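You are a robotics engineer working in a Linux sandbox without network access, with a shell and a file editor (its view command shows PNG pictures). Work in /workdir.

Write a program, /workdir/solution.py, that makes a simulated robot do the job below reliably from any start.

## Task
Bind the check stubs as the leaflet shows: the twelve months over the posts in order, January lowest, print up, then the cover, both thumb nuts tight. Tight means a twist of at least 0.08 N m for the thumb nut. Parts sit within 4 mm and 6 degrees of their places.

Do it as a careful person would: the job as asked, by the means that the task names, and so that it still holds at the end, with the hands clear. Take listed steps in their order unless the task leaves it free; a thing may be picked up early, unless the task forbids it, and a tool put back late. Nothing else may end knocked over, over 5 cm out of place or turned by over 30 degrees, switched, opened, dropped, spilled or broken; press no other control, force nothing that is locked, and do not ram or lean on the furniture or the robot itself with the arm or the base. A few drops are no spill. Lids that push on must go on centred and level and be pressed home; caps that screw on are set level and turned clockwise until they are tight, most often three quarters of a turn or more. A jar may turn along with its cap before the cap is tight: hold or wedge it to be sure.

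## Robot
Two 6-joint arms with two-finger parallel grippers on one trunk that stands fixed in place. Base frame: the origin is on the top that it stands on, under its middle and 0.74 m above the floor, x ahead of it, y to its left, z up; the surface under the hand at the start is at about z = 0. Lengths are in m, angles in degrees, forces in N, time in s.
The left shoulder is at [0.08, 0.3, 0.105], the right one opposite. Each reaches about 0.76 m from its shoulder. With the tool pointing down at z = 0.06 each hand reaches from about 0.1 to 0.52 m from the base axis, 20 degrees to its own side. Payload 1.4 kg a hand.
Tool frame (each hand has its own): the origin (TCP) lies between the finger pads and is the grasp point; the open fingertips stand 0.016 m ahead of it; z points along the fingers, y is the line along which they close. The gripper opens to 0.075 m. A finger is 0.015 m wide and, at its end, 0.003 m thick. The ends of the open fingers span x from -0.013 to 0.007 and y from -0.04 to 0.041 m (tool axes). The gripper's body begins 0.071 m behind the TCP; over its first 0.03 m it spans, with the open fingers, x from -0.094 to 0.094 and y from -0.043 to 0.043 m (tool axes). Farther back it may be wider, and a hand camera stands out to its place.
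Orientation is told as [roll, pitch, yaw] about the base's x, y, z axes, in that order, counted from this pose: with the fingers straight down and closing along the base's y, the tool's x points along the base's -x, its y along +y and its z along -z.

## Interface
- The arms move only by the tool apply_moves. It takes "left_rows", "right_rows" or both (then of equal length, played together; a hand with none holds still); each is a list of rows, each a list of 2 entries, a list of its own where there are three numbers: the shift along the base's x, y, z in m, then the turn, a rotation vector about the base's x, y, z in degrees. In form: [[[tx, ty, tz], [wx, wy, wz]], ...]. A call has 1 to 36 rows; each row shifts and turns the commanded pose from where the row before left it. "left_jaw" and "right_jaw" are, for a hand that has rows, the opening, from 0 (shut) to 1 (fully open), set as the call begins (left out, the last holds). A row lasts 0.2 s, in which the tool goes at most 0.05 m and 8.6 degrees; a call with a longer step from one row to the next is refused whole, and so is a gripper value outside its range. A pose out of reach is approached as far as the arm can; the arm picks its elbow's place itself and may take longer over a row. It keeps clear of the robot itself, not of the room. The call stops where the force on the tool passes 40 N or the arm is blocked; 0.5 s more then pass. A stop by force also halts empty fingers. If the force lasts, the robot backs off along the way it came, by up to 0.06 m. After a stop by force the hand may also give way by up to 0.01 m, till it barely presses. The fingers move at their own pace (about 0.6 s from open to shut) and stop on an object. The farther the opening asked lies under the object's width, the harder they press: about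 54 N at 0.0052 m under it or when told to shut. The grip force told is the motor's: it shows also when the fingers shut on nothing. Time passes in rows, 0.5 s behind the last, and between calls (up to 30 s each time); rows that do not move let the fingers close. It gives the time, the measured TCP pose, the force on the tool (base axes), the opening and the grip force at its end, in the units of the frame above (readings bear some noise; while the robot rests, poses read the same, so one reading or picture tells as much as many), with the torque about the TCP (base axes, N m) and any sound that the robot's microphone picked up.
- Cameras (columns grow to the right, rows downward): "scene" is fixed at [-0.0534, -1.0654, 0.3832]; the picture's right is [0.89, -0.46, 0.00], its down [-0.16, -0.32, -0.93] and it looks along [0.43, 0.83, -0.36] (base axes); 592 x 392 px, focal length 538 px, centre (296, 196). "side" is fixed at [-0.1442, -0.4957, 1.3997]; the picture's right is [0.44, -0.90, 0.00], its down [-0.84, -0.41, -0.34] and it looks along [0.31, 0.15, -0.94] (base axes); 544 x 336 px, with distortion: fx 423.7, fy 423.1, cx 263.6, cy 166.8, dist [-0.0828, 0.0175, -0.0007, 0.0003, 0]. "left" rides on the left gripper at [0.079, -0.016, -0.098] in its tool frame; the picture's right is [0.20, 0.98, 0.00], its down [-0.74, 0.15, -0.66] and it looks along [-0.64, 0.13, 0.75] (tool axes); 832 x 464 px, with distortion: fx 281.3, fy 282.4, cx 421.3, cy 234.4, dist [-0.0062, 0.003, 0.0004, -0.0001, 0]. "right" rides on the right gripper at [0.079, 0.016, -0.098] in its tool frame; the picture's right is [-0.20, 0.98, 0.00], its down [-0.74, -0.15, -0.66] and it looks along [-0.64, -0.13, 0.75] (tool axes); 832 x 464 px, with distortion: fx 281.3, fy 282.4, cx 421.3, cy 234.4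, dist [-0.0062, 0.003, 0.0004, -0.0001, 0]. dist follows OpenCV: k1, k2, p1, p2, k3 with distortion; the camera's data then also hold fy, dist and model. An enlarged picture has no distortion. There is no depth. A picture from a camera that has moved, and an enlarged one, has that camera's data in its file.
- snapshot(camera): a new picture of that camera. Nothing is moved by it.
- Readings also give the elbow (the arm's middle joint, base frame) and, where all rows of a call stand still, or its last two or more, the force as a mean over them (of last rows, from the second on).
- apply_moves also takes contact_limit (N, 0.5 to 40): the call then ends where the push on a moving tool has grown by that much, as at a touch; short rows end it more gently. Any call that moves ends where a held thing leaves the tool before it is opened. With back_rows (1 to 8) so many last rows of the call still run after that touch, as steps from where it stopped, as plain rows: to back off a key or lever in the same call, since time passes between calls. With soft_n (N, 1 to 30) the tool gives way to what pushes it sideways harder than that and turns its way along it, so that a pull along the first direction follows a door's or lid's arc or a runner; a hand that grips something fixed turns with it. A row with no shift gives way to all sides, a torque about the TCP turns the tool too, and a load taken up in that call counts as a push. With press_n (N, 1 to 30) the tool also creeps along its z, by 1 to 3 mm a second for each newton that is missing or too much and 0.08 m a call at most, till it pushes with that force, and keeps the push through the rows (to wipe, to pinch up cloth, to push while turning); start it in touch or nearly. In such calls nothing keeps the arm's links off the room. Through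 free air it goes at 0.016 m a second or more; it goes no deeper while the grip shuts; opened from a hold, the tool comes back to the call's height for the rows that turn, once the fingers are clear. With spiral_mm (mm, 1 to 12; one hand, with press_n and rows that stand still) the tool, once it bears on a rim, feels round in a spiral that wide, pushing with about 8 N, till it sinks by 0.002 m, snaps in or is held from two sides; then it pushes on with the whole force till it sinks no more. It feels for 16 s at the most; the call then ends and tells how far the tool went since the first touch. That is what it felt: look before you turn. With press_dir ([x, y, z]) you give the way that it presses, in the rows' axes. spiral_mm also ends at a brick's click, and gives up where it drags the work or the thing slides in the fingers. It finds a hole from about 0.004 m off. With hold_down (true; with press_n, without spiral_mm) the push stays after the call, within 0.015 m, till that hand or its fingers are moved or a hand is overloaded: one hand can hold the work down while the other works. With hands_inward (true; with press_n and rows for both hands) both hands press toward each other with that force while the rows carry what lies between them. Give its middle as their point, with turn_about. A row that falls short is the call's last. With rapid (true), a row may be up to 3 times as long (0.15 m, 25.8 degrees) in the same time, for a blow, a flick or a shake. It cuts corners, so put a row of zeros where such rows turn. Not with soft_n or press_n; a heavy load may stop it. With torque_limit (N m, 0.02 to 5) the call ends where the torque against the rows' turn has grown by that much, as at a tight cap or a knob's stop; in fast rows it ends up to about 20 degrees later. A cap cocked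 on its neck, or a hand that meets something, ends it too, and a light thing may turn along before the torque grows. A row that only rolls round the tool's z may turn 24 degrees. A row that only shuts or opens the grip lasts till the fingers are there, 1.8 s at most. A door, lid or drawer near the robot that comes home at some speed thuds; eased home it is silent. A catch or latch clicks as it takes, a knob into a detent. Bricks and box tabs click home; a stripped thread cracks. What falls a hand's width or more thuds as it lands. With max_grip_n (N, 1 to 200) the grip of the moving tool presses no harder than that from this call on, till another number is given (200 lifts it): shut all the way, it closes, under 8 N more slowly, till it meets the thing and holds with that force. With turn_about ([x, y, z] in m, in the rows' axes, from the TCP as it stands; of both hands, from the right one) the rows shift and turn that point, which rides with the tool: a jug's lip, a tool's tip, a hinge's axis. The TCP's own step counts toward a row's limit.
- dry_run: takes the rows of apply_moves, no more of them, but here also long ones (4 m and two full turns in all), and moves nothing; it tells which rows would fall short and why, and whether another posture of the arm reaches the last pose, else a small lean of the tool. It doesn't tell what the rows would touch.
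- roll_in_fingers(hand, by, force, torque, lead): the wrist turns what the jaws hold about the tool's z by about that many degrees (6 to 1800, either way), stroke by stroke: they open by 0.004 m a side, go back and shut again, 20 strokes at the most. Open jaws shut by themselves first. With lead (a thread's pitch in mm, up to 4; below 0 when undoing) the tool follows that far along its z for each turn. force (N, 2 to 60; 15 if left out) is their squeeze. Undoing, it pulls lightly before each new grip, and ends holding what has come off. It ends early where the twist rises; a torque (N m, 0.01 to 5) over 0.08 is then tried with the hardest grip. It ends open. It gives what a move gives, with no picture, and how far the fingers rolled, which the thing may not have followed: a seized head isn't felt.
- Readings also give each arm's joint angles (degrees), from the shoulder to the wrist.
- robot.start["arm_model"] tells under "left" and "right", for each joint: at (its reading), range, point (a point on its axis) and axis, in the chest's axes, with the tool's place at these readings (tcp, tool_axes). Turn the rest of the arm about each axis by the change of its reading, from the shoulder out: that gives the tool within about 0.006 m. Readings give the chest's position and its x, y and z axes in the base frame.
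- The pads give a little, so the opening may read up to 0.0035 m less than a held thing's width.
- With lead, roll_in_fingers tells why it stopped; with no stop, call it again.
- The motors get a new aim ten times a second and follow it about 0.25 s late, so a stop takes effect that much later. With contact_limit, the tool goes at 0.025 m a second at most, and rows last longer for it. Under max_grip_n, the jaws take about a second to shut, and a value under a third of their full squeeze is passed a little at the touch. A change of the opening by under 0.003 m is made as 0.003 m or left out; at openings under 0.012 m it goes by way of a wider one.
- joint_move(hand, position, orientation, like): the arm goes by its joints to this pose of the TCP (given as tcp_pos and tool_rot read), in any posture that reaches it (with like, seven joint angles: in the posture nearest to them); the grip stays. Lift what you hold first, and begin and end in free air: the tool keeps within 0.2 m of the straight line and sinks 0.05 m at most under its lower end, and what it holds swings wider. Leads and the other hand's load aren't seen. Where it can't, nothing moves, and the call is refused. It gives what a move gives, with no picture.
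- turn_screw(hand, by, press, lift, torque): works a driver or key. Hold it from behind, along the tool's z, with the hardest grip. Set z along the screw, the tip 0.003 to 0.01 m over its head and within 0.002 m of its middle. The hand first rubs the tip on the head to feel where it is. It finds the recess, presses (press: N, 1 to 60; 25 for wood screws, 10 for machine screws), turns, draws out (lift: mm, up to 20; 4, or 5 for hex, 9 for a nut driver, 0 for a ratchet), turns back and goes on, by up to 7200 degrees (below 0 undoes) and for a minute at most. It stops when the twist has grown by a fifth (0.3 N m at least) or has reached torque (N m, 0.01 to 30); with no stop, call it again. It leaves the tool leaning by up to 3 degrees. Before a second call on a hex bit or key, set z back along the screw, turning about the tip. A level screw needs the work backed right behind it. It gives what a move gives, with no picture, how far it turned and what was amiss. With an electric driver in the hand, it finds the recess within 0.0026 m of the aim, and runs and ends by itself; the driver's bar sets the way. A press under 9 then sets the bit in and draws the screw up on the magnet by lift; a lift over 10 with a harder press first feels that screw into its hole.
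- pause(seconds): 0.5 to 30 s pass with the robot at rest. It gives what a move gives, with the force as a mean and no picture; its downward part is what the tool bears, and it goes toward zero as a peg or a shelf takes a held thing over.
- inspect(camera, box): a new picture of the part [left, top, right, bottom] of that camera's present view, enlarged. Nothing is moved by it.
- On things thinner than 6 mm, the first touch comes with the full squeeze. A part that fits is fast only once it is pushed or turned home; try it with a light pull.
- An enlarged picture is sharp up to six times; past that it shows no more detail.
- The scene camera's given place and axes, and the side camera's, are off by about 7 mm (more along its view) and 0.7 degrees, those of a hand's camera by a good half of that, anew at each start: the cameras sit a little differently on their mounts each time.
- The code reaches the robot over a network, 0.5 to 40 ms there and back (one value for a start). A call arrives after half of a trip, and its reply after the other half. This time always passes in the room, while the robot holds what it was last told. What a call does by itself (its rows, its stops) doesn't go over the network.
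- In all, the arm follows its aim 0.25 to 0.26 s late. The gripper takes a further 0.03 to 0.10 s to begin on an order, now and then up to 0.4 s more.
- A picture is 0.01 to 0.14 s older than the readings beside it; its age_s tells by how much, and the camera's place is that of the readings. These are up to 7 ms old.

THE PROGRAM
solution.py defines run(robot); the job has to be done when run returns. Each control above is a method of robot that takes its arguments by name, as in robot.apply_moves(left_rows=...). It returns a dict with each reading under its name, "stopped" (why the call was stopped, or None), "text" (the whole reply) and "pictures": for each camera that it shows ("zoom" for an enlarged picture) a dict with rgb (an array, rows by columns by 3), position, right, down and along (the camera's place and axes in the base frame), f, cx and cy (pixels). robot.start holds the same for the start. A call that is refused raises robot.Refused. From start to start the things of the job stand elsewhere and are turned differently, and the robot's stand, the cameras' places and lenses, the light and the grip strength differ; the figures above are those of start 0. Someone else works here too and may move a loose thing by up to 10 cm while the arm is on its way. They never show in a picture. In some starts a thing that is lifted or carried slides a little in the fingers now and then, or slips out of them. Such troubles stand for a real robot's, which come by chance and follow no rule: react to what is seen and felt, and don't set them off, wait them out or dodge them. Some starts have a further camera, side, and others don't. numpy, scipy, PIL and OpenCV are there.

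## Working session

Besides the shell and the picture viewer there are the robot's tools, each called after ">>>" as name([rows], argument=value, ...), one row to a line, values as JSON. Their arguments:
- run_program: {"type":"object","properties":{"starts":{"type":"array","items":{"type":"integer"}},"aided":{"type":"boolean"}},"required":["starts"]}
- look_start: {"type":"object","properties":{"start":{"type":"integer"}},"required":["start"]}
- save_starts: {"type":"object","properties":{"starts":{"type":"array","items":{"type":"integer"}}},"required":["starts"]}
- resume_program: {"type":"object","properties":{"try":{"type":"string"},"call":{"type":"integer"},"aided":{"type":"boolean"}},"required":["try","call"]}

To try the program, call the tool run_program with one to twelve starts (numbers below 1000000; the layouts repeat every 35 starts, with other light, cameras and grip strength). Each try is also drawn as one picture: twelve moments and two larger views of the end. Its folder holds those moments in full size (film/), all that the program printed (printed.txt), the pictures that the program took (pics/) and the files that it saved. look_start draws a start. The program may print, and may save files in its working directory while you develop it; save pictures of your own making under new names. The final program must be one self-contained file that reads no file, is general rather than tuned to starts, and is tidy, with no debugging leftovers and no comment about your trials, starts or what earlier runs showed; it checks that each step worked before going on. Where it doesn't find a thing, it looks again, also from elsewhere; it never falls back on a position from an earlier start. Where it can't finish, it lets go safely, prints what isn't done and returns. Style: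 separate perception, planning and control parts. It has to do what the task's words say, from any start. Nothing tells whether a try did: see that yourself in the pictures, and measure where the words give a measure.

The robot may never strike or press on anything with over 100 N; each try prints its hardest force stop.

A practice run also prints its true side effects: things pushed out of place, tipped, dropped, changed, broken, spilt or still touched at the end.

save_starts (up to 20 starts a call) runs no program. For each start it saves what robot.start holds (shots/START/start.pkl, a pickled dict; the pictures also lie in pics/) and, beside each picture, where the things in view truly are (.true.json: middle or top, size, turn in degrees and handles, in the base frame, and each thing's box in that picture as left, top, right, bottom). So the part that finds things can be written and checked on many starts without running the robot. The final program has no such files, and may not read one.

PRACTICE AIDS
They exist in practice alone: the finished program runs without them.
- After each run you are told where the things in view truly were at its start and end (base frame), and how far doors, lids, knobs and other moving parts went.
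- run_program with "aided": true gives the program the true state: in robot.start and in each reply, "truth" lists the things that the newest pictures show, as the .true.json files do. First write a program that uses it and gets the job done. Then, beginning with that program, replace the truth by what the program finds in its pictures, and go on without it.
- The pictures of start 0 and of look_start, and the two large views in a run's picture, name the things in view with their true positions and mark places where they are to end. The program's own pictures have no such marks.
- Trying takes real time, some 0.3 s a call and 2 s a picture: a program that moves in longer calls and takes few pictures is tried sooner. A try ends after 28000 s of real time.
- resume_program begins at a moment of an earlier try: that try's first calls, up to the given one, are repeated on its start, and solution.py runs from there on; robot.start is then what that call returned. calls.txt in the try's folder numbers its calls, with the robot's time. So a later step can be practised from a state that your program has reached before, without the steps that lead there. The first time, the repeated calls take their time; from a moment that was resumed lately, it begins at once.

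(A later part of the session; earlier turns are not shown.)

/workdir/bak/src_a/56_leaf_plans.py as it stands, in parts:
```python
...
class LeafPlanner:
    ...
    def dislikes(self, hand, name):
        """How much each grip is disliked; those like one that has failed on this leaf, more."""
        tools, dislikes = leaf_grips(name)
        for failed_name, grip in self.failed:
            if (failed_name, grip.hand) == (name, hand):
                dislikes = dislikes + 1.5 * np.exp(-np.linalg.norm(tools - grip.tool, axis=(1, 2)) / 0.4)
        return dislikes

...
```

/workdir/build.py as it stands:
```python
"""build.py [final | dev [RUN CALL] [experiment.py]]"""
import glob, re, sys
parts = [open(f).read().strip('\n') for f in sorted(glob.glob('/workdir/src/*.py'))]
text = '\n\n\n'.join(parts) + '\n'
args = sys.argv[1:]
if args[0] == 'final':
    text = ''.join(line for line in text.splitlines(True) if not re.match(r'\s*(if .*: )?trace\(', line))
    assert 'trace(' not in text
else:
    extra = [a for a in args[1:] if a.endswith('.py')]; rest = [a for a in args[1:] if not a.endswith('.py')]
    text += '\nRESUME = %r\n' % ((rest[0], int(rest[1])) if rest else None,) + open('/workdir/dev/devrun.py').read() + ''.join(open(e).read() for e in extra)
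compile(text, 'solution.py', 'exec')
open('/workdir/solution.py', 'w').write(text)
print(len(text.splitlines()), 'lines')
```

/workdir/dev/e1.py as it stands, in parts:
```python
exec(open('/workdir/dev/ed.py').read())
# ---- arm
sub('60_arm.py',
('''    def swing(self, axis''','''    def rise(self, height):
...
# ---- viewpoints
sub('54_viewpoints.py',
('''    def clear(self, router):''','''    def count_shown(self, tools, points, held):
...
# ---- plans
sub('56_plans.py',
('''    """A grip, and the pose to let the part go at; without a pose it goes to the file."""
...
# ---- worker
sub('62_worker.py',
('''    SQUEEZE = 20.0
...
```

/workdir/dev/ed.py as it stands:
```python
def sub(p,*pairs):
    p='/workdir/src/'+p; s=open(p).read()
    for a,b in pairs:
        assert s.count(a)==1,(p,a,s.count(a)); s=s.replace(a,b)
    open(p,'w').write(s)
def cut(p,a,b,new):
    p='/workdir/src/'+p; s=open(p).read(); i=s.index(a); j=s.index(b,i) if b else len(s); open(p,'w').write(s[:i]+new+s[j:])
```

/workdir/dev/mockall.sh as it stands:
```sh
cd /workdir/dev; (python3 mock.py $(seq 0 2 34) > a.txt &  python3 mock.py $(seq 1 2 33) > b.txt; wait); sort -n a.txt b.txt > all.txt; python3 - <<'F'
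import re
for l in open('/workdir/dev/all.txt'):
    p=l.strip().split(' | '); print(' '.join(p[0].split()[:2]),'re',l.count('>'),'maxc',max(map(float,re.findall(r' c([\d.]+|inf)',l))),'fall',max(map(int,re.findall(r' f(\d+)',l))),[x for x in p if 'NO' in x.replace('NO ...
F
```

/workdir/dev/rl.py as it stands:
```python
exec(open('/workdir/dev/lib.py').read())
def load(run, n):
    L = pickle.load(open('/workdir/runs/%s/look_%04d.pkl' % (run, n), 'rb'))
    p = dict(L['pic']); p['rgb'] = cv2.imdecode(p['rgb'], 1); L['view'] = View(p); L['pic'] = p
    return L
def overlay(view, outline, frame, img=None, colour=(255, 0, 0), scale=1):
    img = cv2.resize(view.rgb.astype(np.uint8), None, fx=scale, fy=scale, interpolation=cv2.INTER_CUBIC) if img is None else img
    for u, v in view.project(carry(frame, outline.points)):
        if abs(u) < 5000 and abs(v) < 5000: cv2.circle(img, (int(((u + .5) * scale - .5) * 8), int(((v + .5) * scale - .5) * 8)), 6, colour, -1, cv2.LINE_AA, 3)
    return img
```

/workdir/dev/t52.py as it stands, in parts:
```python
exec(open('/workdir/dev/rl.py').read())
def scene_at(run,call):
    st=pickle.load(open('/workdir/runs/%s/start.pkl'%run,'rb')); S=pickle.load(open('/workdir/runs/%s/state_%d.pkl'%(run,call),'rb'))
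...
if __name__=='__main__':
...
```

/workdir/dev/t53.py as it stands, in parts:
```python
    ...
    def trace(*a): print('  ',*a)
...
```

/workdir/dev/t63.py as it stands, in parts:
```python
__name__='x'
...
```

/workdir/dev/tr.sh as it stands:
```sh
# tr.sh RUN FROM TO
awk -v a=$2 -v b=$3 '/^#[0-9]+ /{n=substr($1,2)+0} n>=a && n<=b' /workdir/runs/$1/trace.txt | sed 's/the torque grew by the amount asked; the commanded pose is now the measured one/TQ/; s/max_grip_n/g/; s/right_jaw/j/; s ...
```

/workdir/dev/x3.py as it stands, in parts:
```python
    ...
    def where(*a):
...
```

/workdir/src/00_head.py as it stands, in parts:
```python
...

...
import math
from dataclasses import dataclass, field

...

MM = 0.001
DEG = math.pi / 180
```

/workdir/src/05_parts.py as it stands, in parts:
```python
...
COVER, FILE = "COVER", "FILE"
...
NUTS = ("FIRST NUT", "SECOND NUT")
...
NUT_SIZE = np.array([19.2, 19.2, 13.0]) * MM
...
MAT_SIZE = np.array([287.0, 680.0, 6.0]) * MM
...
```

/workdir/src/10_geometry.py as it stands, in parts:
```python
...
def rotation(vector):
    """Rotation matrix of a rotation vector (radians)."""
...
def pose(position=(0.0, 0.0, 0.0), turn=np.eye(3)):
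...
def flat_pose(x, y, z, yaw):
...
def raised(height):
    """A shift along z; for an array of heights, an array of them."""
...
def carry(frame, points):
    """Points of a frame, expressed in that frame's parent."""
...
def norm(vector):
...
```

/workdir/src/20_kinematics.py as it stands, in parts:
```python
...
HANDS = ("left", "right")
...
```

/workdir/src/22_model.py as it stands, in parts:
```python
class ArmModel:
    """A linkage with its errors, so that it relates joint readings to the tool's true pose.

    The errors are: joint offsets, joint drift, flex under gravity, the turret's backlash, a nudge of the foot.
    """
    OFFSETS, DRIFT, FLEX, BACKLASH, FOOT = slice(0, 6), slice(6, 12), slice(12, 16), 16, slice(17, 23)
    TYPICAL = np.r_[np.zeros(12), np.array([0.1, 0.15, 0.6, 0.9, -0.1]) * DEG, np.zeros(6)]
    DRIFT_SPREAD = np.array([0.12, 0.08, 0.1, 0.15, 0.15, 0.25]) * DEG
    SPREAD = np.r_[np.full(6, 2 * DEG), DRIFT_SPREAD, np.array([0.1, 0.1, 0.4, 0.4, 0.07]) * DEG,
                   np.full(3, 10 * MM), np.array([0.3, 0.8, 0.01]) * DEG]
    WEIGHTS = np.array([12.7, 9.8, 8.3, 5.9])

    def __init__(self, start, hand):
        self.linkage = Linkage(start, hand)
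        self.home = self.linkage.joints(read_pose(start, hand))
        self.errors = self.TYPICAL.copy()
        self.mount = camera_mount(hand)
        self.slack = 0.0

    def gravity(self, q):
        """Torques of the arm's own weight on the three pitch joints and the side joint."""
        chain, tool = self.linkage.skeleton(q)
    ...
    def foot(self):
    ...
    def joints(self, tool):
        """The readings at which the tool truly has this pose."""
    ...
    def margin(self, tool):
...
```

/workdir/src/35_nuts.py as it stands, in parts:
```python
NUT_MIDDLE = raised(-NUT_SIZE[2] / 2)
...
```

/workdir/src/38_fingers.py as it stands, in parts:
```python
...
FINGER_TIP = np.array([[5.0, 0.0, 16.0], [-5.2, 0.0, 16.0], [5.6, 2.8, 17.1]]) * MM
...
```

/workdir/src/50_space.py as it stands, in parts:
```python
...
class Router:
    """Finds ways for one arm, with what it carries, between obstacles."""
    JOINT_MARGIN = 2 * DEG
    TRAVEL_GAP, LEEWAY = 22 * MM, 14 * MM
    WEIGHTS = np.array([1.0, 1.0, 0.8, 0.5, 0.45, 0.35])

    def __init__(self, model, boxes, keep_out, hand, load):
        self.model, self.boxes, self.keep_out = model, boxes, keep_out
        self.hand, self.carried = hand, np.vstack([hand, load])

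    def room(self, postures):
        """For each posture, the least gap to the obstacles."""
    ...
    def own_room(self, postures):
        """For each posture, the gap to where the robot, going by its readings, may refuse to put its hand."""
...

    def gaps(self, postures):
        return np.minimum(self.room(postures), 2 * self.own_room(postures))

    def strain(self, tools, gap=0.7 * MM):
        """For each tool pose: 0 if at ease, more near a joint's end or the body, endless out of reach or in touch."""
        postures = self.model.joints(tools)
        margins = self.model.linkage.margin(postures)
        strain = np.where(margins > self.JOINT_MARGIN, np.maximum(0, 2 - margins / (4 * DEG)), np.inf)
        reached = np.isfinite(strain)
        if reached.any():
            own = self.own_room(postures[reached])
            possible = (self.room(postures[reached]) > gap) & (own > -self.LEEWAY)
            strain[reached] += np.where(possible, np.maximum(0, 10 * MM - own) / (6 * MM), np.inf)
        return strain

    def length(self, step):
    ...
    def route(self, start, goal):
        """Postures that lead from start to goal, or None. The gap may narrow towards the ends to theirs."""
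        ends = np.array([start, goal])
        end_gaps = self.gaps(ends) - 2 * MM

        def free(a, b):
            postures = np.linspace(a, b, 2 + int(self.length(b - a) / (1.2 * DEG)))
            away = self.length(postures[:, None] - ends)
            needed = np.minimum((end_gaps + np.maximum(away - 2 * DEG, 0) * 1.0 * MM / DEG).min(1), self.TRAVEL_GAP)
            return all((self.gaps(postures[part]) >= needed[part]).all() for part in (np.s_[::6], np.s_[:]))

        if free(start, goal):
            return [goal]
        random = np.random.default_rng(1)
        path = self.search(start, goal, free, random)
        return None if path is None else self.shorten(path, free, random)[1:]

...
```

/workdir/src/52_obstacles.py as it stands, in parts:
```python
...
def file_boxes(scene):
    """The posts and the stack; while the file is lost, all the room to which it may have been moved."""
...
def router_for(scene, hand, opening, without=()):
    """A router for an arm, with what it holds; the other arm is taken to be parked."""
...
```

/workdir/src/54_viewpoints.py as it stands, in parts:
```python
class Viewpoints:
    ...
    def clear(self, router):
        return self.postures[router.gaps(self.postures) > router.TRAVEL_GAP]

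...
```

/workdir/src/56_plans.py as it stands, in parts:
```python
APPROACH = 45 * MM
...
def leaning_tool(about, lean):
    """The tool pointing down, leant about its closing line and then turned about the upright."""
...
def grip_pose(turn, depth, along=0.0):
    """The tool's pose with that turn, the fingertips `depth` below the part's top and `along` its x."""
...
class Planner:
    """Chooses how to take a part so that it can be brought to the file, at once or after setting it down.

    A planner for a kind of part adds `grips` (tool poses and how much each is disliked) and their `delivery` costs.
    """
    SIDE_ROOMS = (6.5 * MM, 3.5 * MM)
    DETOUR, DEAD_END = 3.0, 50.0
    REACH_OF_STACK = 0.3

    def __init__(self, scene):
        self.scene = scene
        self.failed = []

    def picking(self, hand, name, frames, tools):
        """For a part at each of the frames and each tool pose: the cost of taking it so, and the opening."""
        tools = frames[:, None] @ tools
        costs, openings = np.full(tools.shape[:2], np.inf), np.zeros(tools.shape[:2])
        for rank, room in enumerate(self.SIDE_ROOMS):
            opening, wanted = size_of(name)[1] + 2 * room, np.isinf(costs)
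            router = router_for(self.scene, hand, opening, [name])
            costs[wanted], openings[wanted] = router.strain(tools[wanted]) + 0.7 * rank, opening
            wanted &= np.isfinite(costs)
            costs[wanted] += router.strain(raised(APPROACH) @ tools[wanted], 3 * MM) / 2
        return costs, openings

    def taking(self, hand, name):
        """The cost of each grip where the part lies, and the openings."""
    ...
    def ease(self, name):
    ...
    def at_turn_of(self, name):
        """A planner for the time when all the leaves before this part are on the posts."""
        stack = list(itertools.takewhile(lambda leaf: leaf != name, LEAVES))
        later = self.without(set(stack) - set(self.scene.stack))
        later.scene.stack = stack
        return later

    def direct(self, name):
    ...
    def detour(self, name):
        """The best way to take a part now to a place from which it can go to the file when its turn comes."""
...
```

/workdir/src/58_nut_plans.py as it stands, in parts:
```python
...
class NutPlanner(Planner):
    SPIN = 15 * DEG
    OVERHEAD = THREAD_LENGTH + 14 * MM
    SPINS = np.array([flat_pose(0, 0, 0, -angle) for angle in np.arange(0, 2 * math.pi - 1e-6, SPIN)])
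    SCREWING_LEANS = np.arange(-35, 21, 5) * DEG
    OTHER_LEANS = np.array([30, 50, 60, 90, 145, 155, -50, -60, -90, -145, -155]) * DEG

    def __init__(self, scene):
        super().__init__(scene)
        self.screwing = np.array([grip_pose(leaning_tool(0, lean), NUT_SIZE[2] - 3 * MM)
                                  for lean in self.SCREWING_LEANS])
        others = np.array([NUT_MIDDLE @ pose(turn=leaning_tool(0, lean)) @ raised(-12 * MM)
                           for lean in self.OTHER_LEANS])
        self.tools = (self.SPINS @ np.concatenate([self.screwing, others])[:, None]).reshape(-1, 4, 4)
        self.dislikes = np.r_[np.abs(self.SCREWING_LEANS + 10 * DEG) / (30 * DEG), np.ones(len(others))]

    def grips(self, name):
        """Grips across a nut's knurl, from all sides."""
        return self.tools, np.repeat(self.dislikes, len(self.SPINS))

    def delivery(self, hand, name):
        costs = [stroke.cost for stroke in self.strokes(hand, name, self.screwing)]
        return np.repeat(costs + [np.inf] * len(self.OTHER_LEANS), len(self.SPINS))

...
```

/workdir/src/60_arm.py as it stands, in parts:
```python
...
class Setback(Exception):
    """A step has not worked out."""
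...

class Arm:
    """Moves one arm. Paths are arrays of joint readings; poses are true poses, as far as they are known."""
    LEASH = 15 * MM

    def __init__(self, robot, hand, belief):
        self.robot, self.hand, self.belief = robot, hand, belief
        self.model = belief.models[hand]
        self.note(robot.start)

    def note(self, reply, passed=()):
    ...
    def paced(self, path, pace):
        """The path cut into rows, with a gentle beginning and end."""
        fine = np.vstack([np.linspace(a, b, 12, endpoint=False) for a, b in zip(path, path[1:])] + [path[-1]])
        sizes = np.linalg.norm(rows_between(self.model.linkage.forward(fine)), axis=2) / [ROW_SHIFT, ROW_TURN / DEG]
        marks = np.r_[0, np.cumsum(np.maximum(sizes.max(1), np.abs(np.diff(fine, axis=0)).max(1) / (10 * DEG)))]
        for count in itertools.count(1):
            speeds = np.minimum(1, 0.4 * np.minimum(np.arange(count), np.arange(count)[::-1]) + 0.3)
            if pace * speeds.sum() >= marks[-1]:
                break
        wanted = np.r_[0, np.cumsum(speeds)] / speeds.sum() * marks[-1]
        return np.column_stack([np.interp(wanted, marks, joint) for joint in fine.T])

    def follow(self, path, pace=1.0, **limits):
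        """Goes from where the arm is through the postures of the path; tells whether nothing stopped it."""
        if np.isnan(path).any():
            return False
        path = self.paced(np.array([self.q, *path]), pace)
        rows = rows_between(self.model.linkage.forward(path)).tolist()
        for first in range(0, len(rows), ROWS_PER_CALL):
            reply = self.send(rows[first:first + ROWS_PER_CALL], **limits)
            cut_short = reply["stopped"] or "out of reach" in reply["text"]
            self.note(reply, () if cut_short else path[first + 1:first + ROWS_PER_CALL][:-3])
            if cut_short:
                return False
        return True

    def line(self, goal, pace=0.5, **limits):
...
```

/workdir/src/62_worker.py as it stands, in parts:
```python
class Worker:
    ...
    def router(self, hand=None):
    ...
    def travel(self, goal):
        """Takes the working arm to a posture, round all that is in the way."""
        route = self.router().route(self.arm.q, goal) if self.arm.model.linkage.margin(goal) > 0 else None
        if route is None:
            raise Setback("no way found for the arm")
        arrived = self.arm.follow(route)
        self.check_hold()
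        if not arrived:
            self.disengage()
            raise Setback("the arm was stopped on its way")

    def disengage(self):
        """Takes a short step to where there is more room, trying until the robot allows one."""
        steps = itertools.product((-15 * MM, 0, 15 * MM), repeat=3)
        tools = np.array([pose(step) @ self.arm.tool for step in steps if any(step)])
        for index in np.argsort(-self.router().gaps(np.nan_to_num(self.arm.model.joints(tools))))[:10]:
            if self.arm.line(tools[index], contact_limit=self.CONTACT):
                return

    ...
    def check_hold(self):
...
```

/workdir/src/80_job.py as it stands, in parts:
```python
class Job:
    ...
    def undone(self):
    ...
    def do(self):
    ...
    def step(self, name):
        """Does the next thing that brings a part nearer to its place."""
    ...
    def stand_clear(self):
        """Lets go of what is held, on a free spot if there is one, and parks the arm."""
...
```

```bash
cd /workdir; grep -n "\.gaps(" src/*.py dev/mock.py | cut -c1-150; python3 - <<'F'
exec(open('/workdir/dev/ed.py').read())
sub('22_model.py',('''    The errors are: joint offsets, joint drift, flex under gravity, the turret's backlash, a nudge of the foot.
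''','''    The errors are: joint offsets, joint drift, flex under gravity, the turret's backlash, a nudge of the foot.
    It also keeps the postures in which the robot refused to go on, so as not to meet itself.
'''),('''        self.slack = 0.0

''','''        self.slack = 0.0
        self.refused = []

'''))
sub('50_space.py',('''    def gaps(self, postures):
        return np.minimum(self.room(postures), 2 * self.own_room(postures))
''','''    def least_own_room(self, postures):
        """For each posture, how little of that gap is worth a try; near a refused one, more than it had."""
        least = np.full(len(postures), -self.LEEWAY)
        for refused in self.model.refused:
            away = self.length(postures - refused)
            least = np.maximum(least, self.own_room(refused[None]) + 2 * MM - away * 0.3 * MM / DEG)
        return least

    def gaps(self, postures):
        """For each posture, the gap to the obstacles and twice that to the robot itself."""
        return np.column_stack([self.room(postures), 2 * self.own_room(postures)])
'''),('''            own = self.own_room(postures[reached])
            possible = (self.room(postures[reached]) > gap) & (own > -self.LEEWAY)
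            strain[reached] += np.where(possible, np.maximum(0, 10 * MM - own) / (6 * MM), np.inf)
''','''            own = self.own_room(postures[reached])
            possible = (self.room(postures[reached]) > gap) & (own > self.least_own_room(postures[reached]))
            closeness = np.maximum(0, 10 * MM - own) / (6 * MM) + np.maximum(0, -own) / (3 * MM)
            strain[reached] += np.where(possible, closeness, np.inf)
'''),('''        """Postures that lead from start to goal, or None. The gap may narrow towards the ends to theirs."""
        ends = np.array([start, goal])
        end_gaps = self.gaps(ends) - 2 * MM
''','''        """Postures that lead from start to goal, or None. The gaps may narrow towards the ends to theirs."""
        ends = np.array([start, goal])
        end_gaps = self.gaps(ends)
        end_gaps = np.clip(self.NARROW_GAP, end_gaps.min(1, keepdims=True), end_gaps) - 2 * MM
'''),('''            away = self.length(postures[:, None] - ends)
''','''            away = self.length(postures[:, None] - ends)[..., None]
'''),('''    TRAVEL_GAP, LEEWAY = 22 * MM, 14 * MM''','''    TRAVEL_GAP, NARROW_GAP, LEEWAY = 22 * MM, 8 * MM, 14 * MM'''))
sub('54_viewpoints.py',('router.gaps(self.postures) > router','router.gaps(self.postures).min(1) > router'))
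sub('56_plans.py',('''    REACH_OF_STACK = 0.3
''','''    REACH_OF_STACK, BERTH = 0.3, 4 * MM
'''),('''        self.failed = []
''','''        self.failed, self.reserved = [], []
'''),('''            router = router_for(self.scene, hand, opening, [name])
            costs[wanted], openings''','''            router = router_for(self.scene, hand, opening, [name])
            router.boxes += self.reserved
            costs[wanted], openings'''),
('''        """A planner for the time when all the leaves before this part are on the posts."""
''','''        """A planner for the time when all the leaves before this part are on the posts; it gives them a berth."""
'''),('''        later.scene.stack = stack
''','''        later.scene.stack = stack
        later.reserved = [replace(box, rounding=box.rounding + self.BERTH) for box in file_boxes(later.scene)]
'''))
sub('00_head.py',('import dataclass, field','import dataclass, field, replace'))
sub('58_nut_plans.py',('''    OTHER_LEANS = ''','''    SHALLOW_LEANS = np.arange(-30, 31, 10) * DEG
    OTHER_LEANS = '''),('''        others = np.array([NUT_MIDDLE @ pose(turn=leaning_tool(0, lean)) @ raised(-12 * MM)
                           for lean in self.OTHER_LEANS])
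''','''        others = [grip_pose(leaning_tool(0, lean), NUT_SIZE[2] / 2) for lean in self.SHALLOW_LEANS]
        others += [NUT_MIDDLE @ pose(turn=leaning_tool(0, lean)) @ raised(-12 * MM) for lean in self.OTHER_LEANS]
'''),('''np.repeat(costs + [np.inf] * len(self.OTHER_LEANS), len(self.SPINS))''','''np.repeat(costs + [np.inf] * (len(self.dislikes) - len(costs)), len(self.SPINS))'''),
('''"""Grips across a nut's knurl, from all sides."""''','''"""Grips across a nut's knurl, from all sides; only the deep ones from above are fit for screwing."""'''))
sub('60_arm.py',('''class Arm:
''','''def subdivided(path):
    return np.vstack([np.linspace(a, b, 12, endpoint=False) for a, b in zip(path, path[1:])] + [path[-1]])


class Arm:
'''),('''        fine = np.vstack([np.linspace(a, b, 12, endpoint=False) for a, b in zip(path, path[1:])] + [path[-1]])
''','''        fine = subdivided(path)
'''),('''            if cut_short:
                return False
        return True
''','''            if "would meet" in reply["text"]:
                self.model.refused.append(self.q)
            if cut_short:
                return False
        return True

    def retrace(self, path):
        """Goes back to the beginning of a path on which the arm has been stopped."""
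        fine = subdivided(path)
        passed = np.linalg.norm(fine - self.q, axis=1).argmin()
        if passed:
            self.follow(fine[passed - 1::-1])
'''))
cut('62_worker.py','        route = self.router().route(self.arm.q, goal) if','    def disengage','''        start = self.arm.q
        route = self.router().route(start, goal) if self.arm.model.linkage.margin(goal) > 0 else None
        if route is None:
            self.disengage()
            raise Setback("no way found for the arm")
        arrived = self.arm.follow(route)
        self.check_hold()
        if not arrived:
            self.arm.retrace([start, *route])
            self.disengage()
            raise Setback("the arm was stopped on its way")

''')
sub('62_worker.py',('''        for index in np.argsort(-self.router().gaps(np.nan_to_num(self.arm.model.joints(tools))))[:10]:
''','''        gaps = self.router().gaps(np.nan_to_num(self.arm.model.joints(tools)))
        for index in np.argsort(-gaps.min(1))[:10]:
'''))
F
grep -n "\.gaps(" src/*.py | cut -c1-150; sed -n 1,16p dev/lib.py | cut -c1-160; python3 dev/t63.py; cat > dev/t60.py <<'F'
__name__='x'
exec(open('/workdir/dev/t52.py').read())
for call in (29,168,398,436):
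    sc,st=scene_at('030_start262',call); P=NutPlanner(sc)
    for n in NUTS[:1]:
        print(call,len(sc.stack),n,sc.things[n][:3,3],'ease %.2f later %.2f'%(P.ease(n),P.at_turn_of(n).ease(n)), 'detour %.1f'%P.detour(n).cost)
        for hand in HANDS:
            c,o=P.taking(hand,n); tools=P.grips(n)[0]; r=router_for(sc,hand,.026,[n])
            for i in np.argsort(c)[:4]:
                t=sc.things[n]@tools[i]; q=r.model.joints(t)[None]
                if np.isfinite(c[i]): print('   ',hand,i//24,round(c[i],2),'o %.0f'%(o[i]/MM),t[:3,2],'own %.1f room %.1f'%(r.own_room(q)[0]/MM,r.room(q)[0]/MM),np.round(q[0]/DEG))
F
python3 dev/t60.py
```

```text
src/50_space.py:119:        end_gaps = self.gaps(ends) - 2 * MM
src/50_space.py:125:            return all((self.gaps(postures[part]) >= needed[part]).all() for part in (np.s_[::6], np.s_[:]))
src/54_viewpoints.py:32:        return self.postures[router.gaps(self.postures) > router.TRAVEL_GAP]
src/62_worker.py:50:        for index in np.argsort(-self.router().gaps(np.nan_to_num(self.arm.model.joints(tools))))[:10]:
src/50_space.py:129:        end_gaps = self.gaps(ends)
src/50_space.py:136:            return all((self.gaps(postures[part]) >= needed[part]).all() for part in (np.s_[::6], np.s_[:]))
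src/54_viewpoints.py:32:        return self.postures[router.gaps(self.postures).min(1) > router.TRAVEL_GAP]
src/62_worker.py:53:        gaps = self.router().gaps(np.nan_to_num(self.arm.model.joints(tools)))
import glob,sys,pickle
for _f in sorted(glob.glob('/workdir/src/*.py')): exec(compile(open(_f).read(),_f,'exec'))
MMDEG=np.array([MM]*3+[DEG]*3)
def trace(*a): pass
np.set_printoptions(suppress=True,linewidth=170,precision=4)
def mont(ims,out='/workdir/dev/m.png',cols=2,size=None):
    size=size or ims[0].shape[1::-1]
    T=[cv2.resize(np.clip(i if i.ndim==3 else np.dstack([i]*3),0,255).astype(np.uint8),size,interpolation=cv2.INTER_AREA) for i in ims]
    while len(T)%cols: T.append(np.zeros_like(T[0]))
    cv2.imwrite(out,np.vstack([np.hstack(T[i:i+cols]) for i in range(0,len(T),cols)])[...,::-1])
29 0 [ 0.2007 -0.3431  0.0192] now 0.00 later 1.00 detour 3.68
      right n 167 0.0 o 32 [ 0.08 -0.15 -0.99] [-0.47  0.87 -0.17] own 22.0 room 4.2 [-21. -26. 146.  52.   6.  40.]
      right n 4 1.0 o 32 [ 0.01  0.5  -0.87] [0.02 0.86 0.5 ] own 22.0 room 6.6 [-52.   6. 134.  63. -20.  36.]
      right n 4 1.7 o 26 [-0.12  0.49 -0.87] [-0.2   0.84  0.5 ] own 22.0 room 6.6 [-45.  10. 129.  66. -16.  28.]
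91 2 [ 0.2002 -0.3429  0.0192] now 0.00 later 1.00 detour 3.68
      right n 167 0.0 o 32 [ 0.08 -0.15 -0.99] [-0.47  0.87 -0.17] own 22.0 room 4.2 [-21. -26. 146.  52.   5.  40.]
      right n 4 1.0 o 32 [ 0.01  0.5  -0.86] [0.02 0.86 0.5 ] own 22.0 room 6.6 [-52.   5. 135.  63. -20.  36.]
      right n 4 1.7 o 26 [-0.12  0.49 -0.86] [-0.2   0.84  0.5 ] own 22.0 room 6.6 [-45.  10. 130.  66. -16.  28.]
177 5 [ 0.2003 -0.3428  0.0193] now 0.00 later 1.00 detour 3.68
      right n 130 0.0 o 32 [-0.05 -0.16 -0.99] [ 0.28  0.95 -0.17] own 22.0 room 4.3 [-23. -26. 146.  59.   8.  84.]
      right n 4 1.0 o 32 [ 0.01  0.5  -0.86] [0.02 0.86 0.5 ] own 22.0 room 5.8 [-52.   5. 135.  63. -20.  36.]
      right n 4 1.7 o 26 [-0.12  0.49 -0.86] [-0.2   0.84  0.5 ] own 22.0 room 6.2 [-45.  10. 130.  66. -16.  28.]
204 6 [ 0.2003 -0.3428  0.0193] now 0.17 later 1.00 detour 3.86
      right n 100 0.17 o 32 [-0.03 -0.08 -1.  ] [ 0.28  0.96 -0.09] own 22.0 room 3.9 [-29. -25. 146.  58.   4.  77.]
      right n 4 1.0 o 32 [ 0.01  0.5  -0.86] [0.02 0.86 0.5 ] own 22.0 room 5.7 [-52.   5. 135.  63. -20.  35.]
      right n 4 1.7 o 26 [-0.12  0.49 -0.86] [-0.2   0.84  0.5 ] own 22.0 room 6.1 [-45.  10. 130.  66. -16.  28.]
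235 7 [ 0.2003 -0.3428  0.0193] now 0.33 later 1.00 detour 4.04
      right n 64 0.33 o 32 [-0.  0. -1.] [0.28 0.96 0.  ] own 22.0 room 4.0 [-34. -24. 146.  57.  -1.  72.]
      right n 4 1.0 o 32 [ 0.01  0.5  -0.86] [0.02 0.86 0.5 ] own 22.0 room 5.3 [-52.   5. 135.  63. -20.  36.]
      right n 4 1.7 o 26 [-0.12  0.49 -0.86] [-0.2   0.84  0.5 ] own 22.0 room 5.6 [-45.  10. 130.  66. -16.  28.]
29 0 FIRST NUT [0.1426 0.2634 0.0125] ease 1.44 later 8.07 detour 5.1
    left 17 1.44 o 32 [-0.3225 -0.1221 -0.9386] own 9.8 room 1.6 [ -1.  -6. 143.  63.   5. -22.]
    left 16 2.84 o 26 [-0.1651 -0.0629 -0.9843] own 3.1 room 1.0 [ -5. -17. 147.  61.   3. -27.]
    left 15 3.59 o 32 [-0.0026 -0.0018 -1.    ] own -0.7 room 1.3 [-11. -30. 151.  60.  -2. -32.]
    left 15 8.07 o 32 [-0.0026 -0.0018 -1.    ] own -7.5 room 0.8 [ -6. -32. 152.  61.  -2. -43.]
168 4 FIRST NUT [0.1425 0.2634 0.0125] ease 2.73 later 7.92 detour 6.4
    left 16 2.73 o 26 [-0.1655 -0.0629 -0.9842] own 3.8 room 1.1 [ -5. -18. 147.  61.   3. -27.]
    left 15 3.31 o 32 [-0.0031 -0.0017 -1.    ] own -0.2 room 1.4 [-11. -30. 150.  60.  -2. -33.]
    left 15 7.92 o 32 [-0.0031 -0.0017 -1.    ] own -7.4 room 0.8 [ -6. -32. 151.  61.  -2. -43.]
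    left 15 8.77 o 32 [-0.0031 -0.0017 -1.    ] own -9.1 room 0.7 [-42. -32. 151.  61.  -1.  41.]
398 12 FIRST NUT [0.1426 0.2633 0.0124] ease 3.25 later 10.64 detour 6.9
    left 15 3.25 o 32 [-0.003  -0.0016 -1.    ] own -0.1 room 1.2 [-11. -30. 150.  60.  -2. -33.]
    left 14 10.64 o 32 [ 0.1596  0.0596 -0.9854] own -12.6 room 2.6 [-19. -42. 153.  61.  -8. -41.]
436 13 FIRST NUT [0.1409 0.2631 0.0137] ease 2.58 later 2.58 detour 6.3
    left 17 2.58 o 32 [-0.2779 -0.2032 -0.9389] own 6.1 room 1.4 [  7. -10. 145.  63.   8. -29.]
    left 18 2.8 o 32 [-0.4058 -0.2956 -0.8648] own 5.2 room 1.8 [ 10.   2. 141.  65.  10. -24.]
    left 18 3.04 o 32 [-0.3161 -0.3905 -0.8646] own 4.1 room 1.0 [ 20.  -2. 145.  64.  13. -29.]
    left 16 3.29 o 32 [-0.1416 -0.1046 -0.9844] own 1.6 room 1.1 [  2. -21. 149.  62.   4. -35.]
```

```bash
cd /workdir; cat > dev/t64.py <<'F'
__name__='x'
exec(open('/workdir/dev/t52.py').read())
for call in (29,398):
    sc,st=scene_at('030_start262',call); n=NUTS[0]; f=sc.things[n]
    print(call,'mat edge',carry(sc.mat,[-MAT_SIZE[0]/2,.1,0]),f[:3,3],'file',sc.things[FILE][:3,3])
    r=router_for(sc,'left',.028,[n]); boxes=r.boxes; rows=[]
    cand=[(d,al,ab,le) for d in (10,6.5,5) for al in (-3,0,3) for ab in range(0,360,5) for le in range(-30,46,5)]
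    T=np.array([pose(f[:3,3])@rotation4 for rotation4 in (pose(turn=rotation(Z*ab*DEG))@grip_pose(leaning_tool(0,le*DEG),d*MM,al*MM) for d,al,ab,le in cand)])
    q=r.model.joints(T); ok=r.model.linkage.margin(q)>3*DEG; idx=np.flatnonzero(ok); own=r.own_room(q[ok]); room=r.room(q[ok])
    up=r.model.joints(raised(APPROACH)@T[ok]); own2=r.own_room(up); room2=r.room(up)
    for d in (10,6.5,5):
      for al in (-3,0,3):
        sel=np.array([cand[i][:2]==(d,al) for i in idx]); score=np.where(sel,np.minimum(np.minimum(own,own2)/3,np.minimum(room,room2-.002)),-1); k=score.argmax()
        lim=[]
        for j,b in enumerate(boxes):
            r.boxes=[b]; g=r.room(q[idx[k]][None])[0]
            if g<.008: lim.append('%d:%.1f'%(j,g/MM))
        r.boxes=boxes
        print('  ',cand[idx[k]],'own %.1f %.1f room %.1f %.1f'%(own[k]/MM,own2[k]/MM,room[k]/MM,room2[k]/MM),lim,np.round(q[idx[k]]/DEG))
    print([(j,np.round(b.frame[:3,3],2).tolist()) for j,b in enumerate(boxes) if j>=11][:3], len(boxes))
F
python3 dev/t64.py
```

```text
29 mat edge [0.1535 0.305  0.006 ] [0.1426 0.2634 0.0125] file [0.2741 0.2025 0.0181]
   (10, -3, 25, 5) own 2.1 3.3 room 0.3 24.0 ['12:2.4', '13:0.3'] [ -7. -25. 150.  59.   1. -33.]
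   (10, 0, 20, 10) own 1.0 11.2 room -0.2 26.4 ['12:2.3', '13:-0.2', '28:6.7'] [ -5. -17. 147.  60.   2. -26.]
   (10, 3, 15, 15) own 1.4 11.1 room -0.9 21.3 ['12:2.3', '13:-0.9', '28:3.9'] [ -5. -10. 144.  60.   3. -21.]
   (6.5, -3, 20, 20) own 7.0 7.7 room 2.3 26.4 ['12:5.9', '13:2.3'] [ -2.  -6. 143.  63.   5. -22.]
   (6.5, 0, 15, 25) own 5.7 10.6 room 1.8 18.1 ['12:5.9', '13:1.8', '14:6.0', '26:7.5'] [ -3.   1. 139.  65.   5. -18.]
   (6.5, 3, 10, 25) own 2.5 7.8 room 1.3 10.5 ['12:5.9', '13:1.3', '14:6.9', '26:7.5', '28:2.7'] [ -6.   2. 138.  65.   5. -16.]
   (5, -3, 20, 20) own 7.0 7.7 room 3.8 26.4 ['12:7.4', '13:3.8'] [ -2.  -7. 143.  63.   5. -22.]
   (5, 0, 20, 25) own 8.9 9.6 room 2.6 25.3 ['12:7.4', '13:2.6', '14:6.5'] [ -0.  -0. 140.  65.   6. -20.]
   (5, 3, 15, 25) own 6.6 12.1 room 1.6 16.4 ['12:7.4', '13:1.6', '14:6.9'] [ -3.   1. 139.  65.   5. -18.]
[(11, [0.3, -0.42, 0.3]), (12, [0.0, 0.0, 0.0]), (13, [0.3, 0.2, 0.01])] 34
398 mat edge [0.1535 0.305  0.006 ] [0.1426 0.2633 0.0124] file [0.2737 0.2018 0.0177]
   (10, -3, 25, 5) own 1.9 3.2 room 0.2 3.0 ['12:2.3', '13:0.2', '19:3.0'] [ -7. -25. 150.  60.   1. -33.]
   (10, 0, 20, 0) own -1.9 4.4 room -0.0 2.9 ['12:3.2', '13:-0.0', '19:2.6'] [-11. -30. 151.  59.  -2. -32.]
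   (10, 3, 20, -5) own -3.2 3.5 room -2.0 9.0 ['12:3.3', '13:-2.0', '19:7.0'] [-14. -35. 153.  59.  -4. -35.]
   (6.5, -3, 30, 20) own 5.6 6.2 room 1.8 9.3 ['12:5.7', '13:1.8'] [  3.  -8. 144.  63.   7. -27.]
   (6.5, 0, 30, 35) own 6.4 6.9 room 0.4 8.3 ['12:5.8', '13:0.4', '15:6.5'] [  8.   9. 138.  67.  10. -20.]
   (6.5, 3, 25, 0) own 0.3 4.9 room 0.7 4.8 ['12:6.7', '13:0.7', '19:3.8'] [ -9. -30. 150.  60.  -2. -35.]
   (5, -3, 30, 15) own 6.3 6.8 room 2.3 8.1 ['12:7.2', '13:2.3'] [  1. -15. 146.  63.   5. -30.]
   (5, 0, 30, 35) own 6.4 6.9 room 1.6 8.3 ['12:7.3', '13:1.6', '15:7.0'] [  8.   9. 137.  67.  10. -20.]
   (5, 3, 55, 30) own 3.9 4.7 room 1.3 26.2 ['12:7.3', '13:1.3'] [ 23.  -2. 145.  64.  13. -31.]
[(11, [0.3, -0.42, 0.3]), (12, [0.0, 0.0, 0.0]), (13, [0.3, 0.2, 0.01])] 23
```

```bash
cd /workdir; python3 - <<'F'
exec(open('/workdir/dev/ed.py').read())
sub('58_nut_plans.py',('''    SHALLOW_LEANS = np.arange(-30, 31, 10) * DEG
''','''    SHALLOW_LEANS = np.arange(-30, 31, 5) * DEG
'''),('''        others = [grip_pose(leaning_tool(0, lean), NUT_SIZE[2] / 2) for lean in self.SHALLOW_LEANS]
''','''        others = [grip_pose(leaning_tool(0, lean), 6 * MM, -8 * MM * math.sin(lean)) for lean in self.SHALLOW_LEANS]
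'''))
F
cat > dev/t60.py <<'F'
__name__='x'
exec(open('/workdir/dev/t52.py').read())
for lean in (-30,-20,0,20,30):
    g=grip_pose(leaning_tool(0,lean*DEG),6*MM,-8*MM*math.sin(lean*DEG)); print(lean,np.round(carry(g,FINGER_TIP*[1,0,1])[:,[0,2]]/MM,1).tolist())
for call in (29,168,398):
    sc,st=scene_at('030_start262',call); P=NutPlanner(sc); n=NUTS[0]; base=sc.things[n].copy()
    for spin in (0,4,8,12):
        sc.things[n]=base@flat_pose(0,0,0,spin*DEG); t0=time.time() if 'time' in dir() else 0
        c,o=P.taking('left',n); i=c.argmin(); r=router_for(sc,'left',o[i],[n]); t=sc.things[n]@P.tools[i]; q=r.model.joints(t)[None]
        print(call,spin,'ease %.2f later %.2f'%(P.ease(n),P.at_turn_of(n).ease(n)),np.isfinite(c).sum(),i//24,'o %.0f'%(o[i]/MM),np.round(t[:3,2],2),'own %.1f room %.1f'%(r.own_room(q)[0]/MM,r.room(q)[0]/MM))
F
python3 dev/t60.py
```

```text
-30 [[1.7, -4.7], [10.5, 0.4], [1.7, -6.0]]
-20 [[-0.6, -4.8], [9.0, -1.3], [-0.8, -6.0]]
0 [[-5.0, -4.9], [5.2, -4.9], [-5.6, -6.0]]
20 [[-8.8, -2.5], [0.8, -6.0], [-9.7, -3.3]]
30 [[-10.3, -0.9], [-1.5, -6.0], [-11.4, -1.6]]
29 0 ease 1.72 later 2.56 15 21 o 32 [-0.24 -0.09 -0.97] own 6.9 room 2.3
29 4 ease 1.65 later 2.60 15 20 o 32 [-0.16 -0.07 -0.98] own 7.4 room 0.7
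29 8 ease 2.05 later 2.77 19 21 o 32 [-0.23 -0.13 -0.97] own 5.6 room 0.7
29 12 ease 1.84 later 2.30 18 22 o 32 [-0.33 -0.11 -0.94] own 6.4 room 2.8
168 0 ease 2.10 later 2.51 12 20 o 32 [-0.17 -0.06 -0.98] own 3.9 room 1.5
168 4 ease 1.58 later 2.55 12 20 o 32 [-0.16 -0.07 -0.98] own 7.7 room 0.8
168 8 ease 1.99 later 2.72 18 21 o 32 [-0.23 -0.13 -0.97] own 5.9 room 0.7
168 12 ease 2.24 later 2.24 15 21 o 26 [-0.22 -0.14 -0.97] own 7.8 room 1.1
398 0 ease 2.63 later 2.63 9 22 o 26 [-0.28 -0.2  -0.94] own 6.1 room 1.2
398 4 ease 2.86 later 2.86 7 23 o 26 [-0.33 -0.27 -0.9 ] own 5.2 room 1.2
398 8 ease 2.24 later 3.01 13 21 o 26 [-0.23 -0.13 -0.97] own 7.7 room 1.7
398 12 ease 2.35 later 2.35 11 21 o 26 [-0.22 -0.14 -0.97] own 7.3 room 1.0
```

```bash
cd /workdir; bash dev/mockall.sh 2>&1 | cut -c1-220; grep "^17 \|^0 \|^19 " dev/all.txt | sed 's/.*| COV/COV/' | cut -c1-300
```

```text
0 9s re 1 maxc 3.4 fall 62 []
1 11s re 2 maxc 3.0 fall 55 ['1 11s EARLY COV r-1 a-15 u-10 >']
2 10s re 1 maxc 1.9 fall 74 []
3 12s re 2 maxc 1.1 fall 62 []
4 10s re 1 maxc 2.4 fall 55 ['4 10s EARLY COV l+1 a-35 u-6 >']
5 8s re 0 maxc 2.8 fall 62 []
6 9s re 0 maxc 1.9 fall 62 []
7 10s re 1 maxc 0.7 fall 55 []
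8 13s re 3 maxc 2.9 fall 60 ['8 13s EARLY COV r+1 a-20 u37 >']
9 13s re 3 maxc 0.9 fall 60 []
10 13s re 2 maxc 1.3 fall 55 ['MAY SLID> l+1 a-25 u-5 c0.1 f30']
11 9s re 1 maxc 2.9 fall 60 ['11 9s EARLY COV l+1 a-5 u26 >']
12 8s re 0 maxc 2.1 fall 55 []
13 8s re 0 maxc 1.4 fall 60 []
14 11s re 2 maxc 0.9 fall 55 []
15 14s re 6 maxc 3.4 fall 55 []
16 9s re 0 maxc 2.7 fall 55 []
17 12s re 2 maxc 1.8 fall 60 ['17 12s EARLY OCT l+1 a20 u32 >']
18 11s re 2 maxc 0.9 fall 55 []
19 17s re 4 maxc 1.9 fall 74 ['19 17s EARLY COV r+1 a0 u14 >']
20 14s re 2 maxc 2.3 fall 62 []
21 11s re 1 maxc 2.0 fall 62 []
22 12s re 1 maxc 1.4 fall 62 ['22 12s EARLY COV l+1 a-5 u26 >']
23 9s re 0 maxc 1.8 fall 55 []
24 9s re 0 maxc 3.5 fall 68 []
25 12s re 1 maxc 2.9 fall 60 []
26 13s re 2 maxc 0.9 fall 60 []
27 12s re 1 maxc 1.0 fall 55 []
28 12s re 1 maxc 0.7 fall 55 []
29 16s re 3 maxc 1.1 fall 60 ['MAY SLID> r-1 a-20 u4 c0.8 f24', 'JUL SLID> r-1 a-20 u4 c0.0 f1']
30 12s re 1 maxc 1.7 fall 55 []
31 11s re 1 maxc 1.0 fall 62 []
32 12s re 1 maxc 1.9 fall 74 []
33 14s re 2 maxc 1.9 fall 74 []
34 15s re 3 maxc 1.9 fall 74 []
COV r-1 a-5 u1 c2.9 f2 | FIR r l-30 > r l15 c0.6 m120 Sr15/120 c0.4 | SEC r l20 c0.7 m120 Sr20/120 c0.4
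COV l+1 a-20 u-4 c0.6 f2 | FIR l l-20 > l l15 c0.6 m120 Sl15/120 c0.4 | SEC l l15 c0.5 m120 Sl15/120 c0.4
COV r-1 a-20 u4 c0.0 f2 | FIR r l-20 > r l20 c0.6 m120 Sr20/120 c0.3 | SEC r l10 c0.8 m90 Sr15/120 c0.4
```

```bash
cd /workdir; cat > dev/x11.py <<'F'

def EXPERIMENT(job):
    P = job.fastener.planner; good = P.dislikes.copy(); P.dislikes[12:25] = np.inf
    try: job.step(NUTS[0])
    except Setback as e: trace('NOTE', 'forced', e, [np.round(q / DEG) for q in job.worker.arm.model.refused])
    P.dislikes = good
    try: job.do()
    except Setback as e: print('GAVE UP', e, job.undone())
    job.stand_clear()
F
python3 build.py dev 030_start262 436 dev/x11.py
```

```text
2984 lines
```

>>> resume_program(try="030_start262", call=436, aided=true)

```text
start 262: the program ran to its end; ended at 1136 s after 337 calls; force stops 0; side effects: none; picture: runs/032_start262/film.png
truly, at the start (base frame, m): stub file middle [0.276, 0.202, 0.081], turned -95.0 degrees; january stub pad middle [0.3, -0.078, 0.011], turned -88.0 degrees; february stub pad middle [0.027, 0.128, 0.005], turned -19.0 degrees; march stub pad middle [0.395, 0.058, 0.011], turned -90.0 degrees; april stub pad middle [0.3, 0.352, 0.011], turned -86.0 degrees; may stub pad middle [0.192, 0.519, 0.011], turned -40.0 degrees; june stub pad middle [0.453, 0.356, 0.01], turned -26.0 degrees; july stub pad middle [0.124, -0.076, 0.009], turned -23.0 degrees; august stub pad middle [0.395, -0.078, 0.011], turned -90.0 degrees; september stub pad middle [0.3, 0.058, 0.011], turned -86.0 degrees; october stub pad middle [0.193, 0.327, 0.011], turned -13.0 degrees; november stub pad middle [0.395, 0.488, 0.011], turned -88.0 degrees; december stub pad middle [0.3, 0.488, 0.011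], turned -93.0 degrees; stub file cover middle [0.395, 0.205, 0.01], turned -92.0 degrees; thumb nut middle [0.144, 0.262, 0.007], turned -39.0 degrees; thumb nut middle [0.186, 0.207, 0.013], turned 155.0 degrees
truly, at the end (base frame, m): stub file middle [0.276, 0.202, 0.081], turned -95.0 degrees; january stub pad middle [0.277, 0.202, 0.023], turned -95.0 degrees; february stub pad middle [0.275, 0.201, 0.033], turned -95.0 degrees; march stub pad middle [0.276, 0.201, 0.043], turned -95.0 degrees; april stub pad middle [0.276, 0.202, 0.053], turned -95.0 degrees; may stub pad middle [0.276, 0.202, 0.063], turned -95.0 degrees; june stub pad middle [0.275, 0.202, 0.072], turned -95.0 degrees; july stub pad middle [0.276, 0.201, 0.082], turned -95.0 degrees; august stub pad middle [0.275, 0.201, 0.092], turned -95.0 degrees; september stub pad middle [0.275, 0.201, 0.102], turned -95.0 degrees; october stub pad middle [0.275, 0.201, 0.112], turned -95.0 degrees; november stub pad middle [0.275, 0.202, 0.122], turned -95.0 degrees; december stub pad middle [0.276, 0.201, 0.132], turned -96.0 degrees; stub file cover middle [0.276, 0.201, 0.141], turned -95.0 degrees; thumb nut middle [0.293, 0.235, 0.154], turned 146.0 degrees; thumb nut middle [0.287, 0.165, 0.154], turned -48.0 degrees
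call 441 NOTE forced the arm was stopped on its way [array([ -9., -33., 140.,  72.,  -4., -34.])]
call 446 SETBACK the hand was stopped on its way down 
calls 773 real 2073 s stack 13
```

```bash
cd /workdir; python3 build.py final; cp -r src bak/src_g; bash dev/tr.sh 032_start262 0 480 210 | grep -v "^follow" | sed 's/F \[.*\] w / w /; s/left hand out of reach, approached as far as the arm can//' | head -75
```

```text
MOVE FIRST NUT 7.74 left [ 0. 0. -1.] [0. 0. 7.1] 0.0262 [0.38 0.21 0.02] 
#437 r apply 20 d [ 223.9 -508.7 194.5] t 578 [ 308.5 -414.5 296.8]  w 65.1 0 
#438 l apply 1 {'g': 200, 'j': 0.34933333333333333} d [0. 0. 0.] t 580 [306.3 414.5 301.3]  w 25.6 0.1 
#439 l apply 11 d [-163.2 -149.7 -237.7] t 583 [148.4 271.1 68.6]  w 25.6 0.1 [": row 11 (row 11: the arm would m
#440 l apply 11 d [157.9 143.4 232.7] t 585 [306.4 412.7 300. ]  w 25.6 0 
#441 l apply 4 {'contact_limit': 14.0} d [-15. -14.6 -15. ] t 587 [291.9 398.8 285.2]  w 25.6 0.2 
NOTE forced the arm was stopped on its way [array([ -9., -33., 140., 72., -4., -34.])]
CHECKPOINT call 441 stack 13 real 584 s
MOVE FIRST NUT 6.93 left [-0.24 -0.24 -0.94] [ 0.97 0.97 10.81] 0.0322 [0.38 0.21 0.02] 
#442 l apply 1 {'g': 200, 'j': 0.42933333333333334} d [0. 0. 0.] t 589 [292.1 399. 284.8]  w 31.6 0.1 
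#443 l apply 10 d [-150.7 -134. -217.6] t 592 [142.7 266.1 68.2]  w 31.6 0.1 
#444 snapshot left
saw FIL
#445 inspect left [352, 152, 491, 229]
#446 l apply 4 {'contact_limit': 14.0} d [ -0.3 -1.4 -30. ] t 593 [142.2 265.3 61.2]  w 31.6 0.1 [": row 2 (row 2:
SETBACK the hand was stopped on its way down 
CHECKPOINT call 446 stack 13 real 591 s
MOVE FIRST NUT 7.68 left [-0.35 -0.35 -0.87] [ 1.41 1.41 10.46] 0.0322 [0.38 0.21 0.02] 
#447 l apply 1 {'g': 200, 'j': 0.42933333333333334} d [0. 0. 0.] t 595 [141.7 265.1 60.8]  w 31.6 0.1 
#448 l apply 4 d [ 0.4 -0.4 5.5] t 596 [141.7 265.3 66.1]  w 31.6 0 
#449 snapshot left
saw FIL
#450 inspect left [347, 171, 486, 248]
#451 l apply 4 {'contact_limit': 14.0} d [ 0.7 -0.3 -27.8] t 598 [142.4 265.7 38.5]  w 31.6 0 
#452 inspect left [343, 169, 502, 257]
#453 l apply 1 d [ 0.3 -0.6 -1. ] t 599 [142.2 264.4 37.6]  w 31.6 0 
#454 l apply 3 {'contact_limit': 14.0} d [ 0.2 0.5 -16.1] t 600 [143.5 264.9 23. ]  w 31.6 0.1 
#455 l apply 1 d [-1.3 -0.1 -1.4] t 601 [143.4 264.7 23. ]  w 31.6 0.1 
#456 l apply 1 d [-1.2 0.1 -1.4] t 602 [143.1 264.3 23. ]  w 31.6 0.1 
#457 l apply 1 d [-0.9 0.5 -1.4] t 602 [142.4 264.2 22.8]  w 31.6 0.1 
#458 l apply 1 d [-0.2 0.7 -1.2] t 603 [141.3 265.2 20.9]  w 31.6 0 
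#459 l apply 1 {'g': 45.0, 'j': 0.0} d [0. 0. 0.] t 604 [138.9 264.7 19.7]  w 17.8 40.7 
#460 l apply 5 d [ 0.5 -0. 46.6] t 606 [141.2 265.1 60.8]  w 17.8 40.6 
#461 snapshot left
#462 inspect left [333, 174, 512, 274]
held 0.96 72 [-2.14 0.61 0.1 -0.36 -0.18 0. ]
saw FIL
#463 l apply 13 d [235.8 -54.9 10. ] t 609 [374. 212.3 73.4]  w 17.8 40.2 
#464 snapshot left
#465 inspect left [337, 173, 516, 273]
held 0.947 71 [ 0.01 0.01 -0.04 0.26 -0.68 -0. ]
saw COV FIL
#466 l apply 5 {'contact_limit': 14.0} d [ 0.3 -1.7 -47.5] t 612 [377.3 210.3 27.4]  w 17.8 40.8 
#467 l apply 1 {'g': 200, 'j': 0.36266666666666664} d [0. 0. 0.] t 613 [376.5 210.1 25.9]  w 27.8 0.3 
#468 l apply 5 d [ 0.2 0. 45. ] t 614 [375.1 210.1 67.8]  w 27.8 0 
CHECKPOINT call 468 stack 13 real 630 s
MOVE FIRST NUT 0.582 left [-0.18 -0.18 -0.97] [2.2 2.2 7.97] 0.0322 False 
#469 l apply 1 {'g': 200, 'j': 0.42933333333333334} d [0. 0. 0.] t 615 [375.5 210. 69. ]  w 31.8 0 
#470 l apply 27 d [4.4 5.8 1.3] t 621 [381.7 215.3 69.8]  w 31.8 0 
#471 snapshot left
saw FIL
#472 inspect left [353, 106, 508, 193]
#473 l apply 4 {'contact_limit': 14.0} d [ -2.2 -0.2 -27.3] t 624 [380. 214.5 45.8]  w 31.8 0 
#474 inspect left [345, 130, 515, 225]
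#475 l apply 1 d [-0.6 -0.5 -3.6] t 625 [378.7 215.1 41.3]  w 31.8 0.1 
#476 l apply 1 d [ 0.7 -1. 0.9] t 625 [378.6 214.2 41.7]  w 31.8 0.1 
#477 l apply 3 {'contact_limit': 14.0} d [ 0.8 -0.3 -15.5] t 627 [380.3 213.4 28. ]  w 31.8 0 
#478 l apply 1 d [-0.9 0.5 -1.8] t 627 [379.6 213.6 25.3]  w 31.8 0 
#479 l apply 1 d [-0.2 0.4 0.9] t 628 [378.8 214.2 25.2]  w 31.8 0 
#480 l apply 1 d [0.9 0.7 1. ] t 629 [379.2 213.9 26.5]  w 31.8 0.1 Traceback (most recent call last):
  File "/workdir/build.py", line 8, in <module>
    assert 'trace(' not in text
           ^^^^^^^^^^^^^^^^^^^^
AssertionError
```

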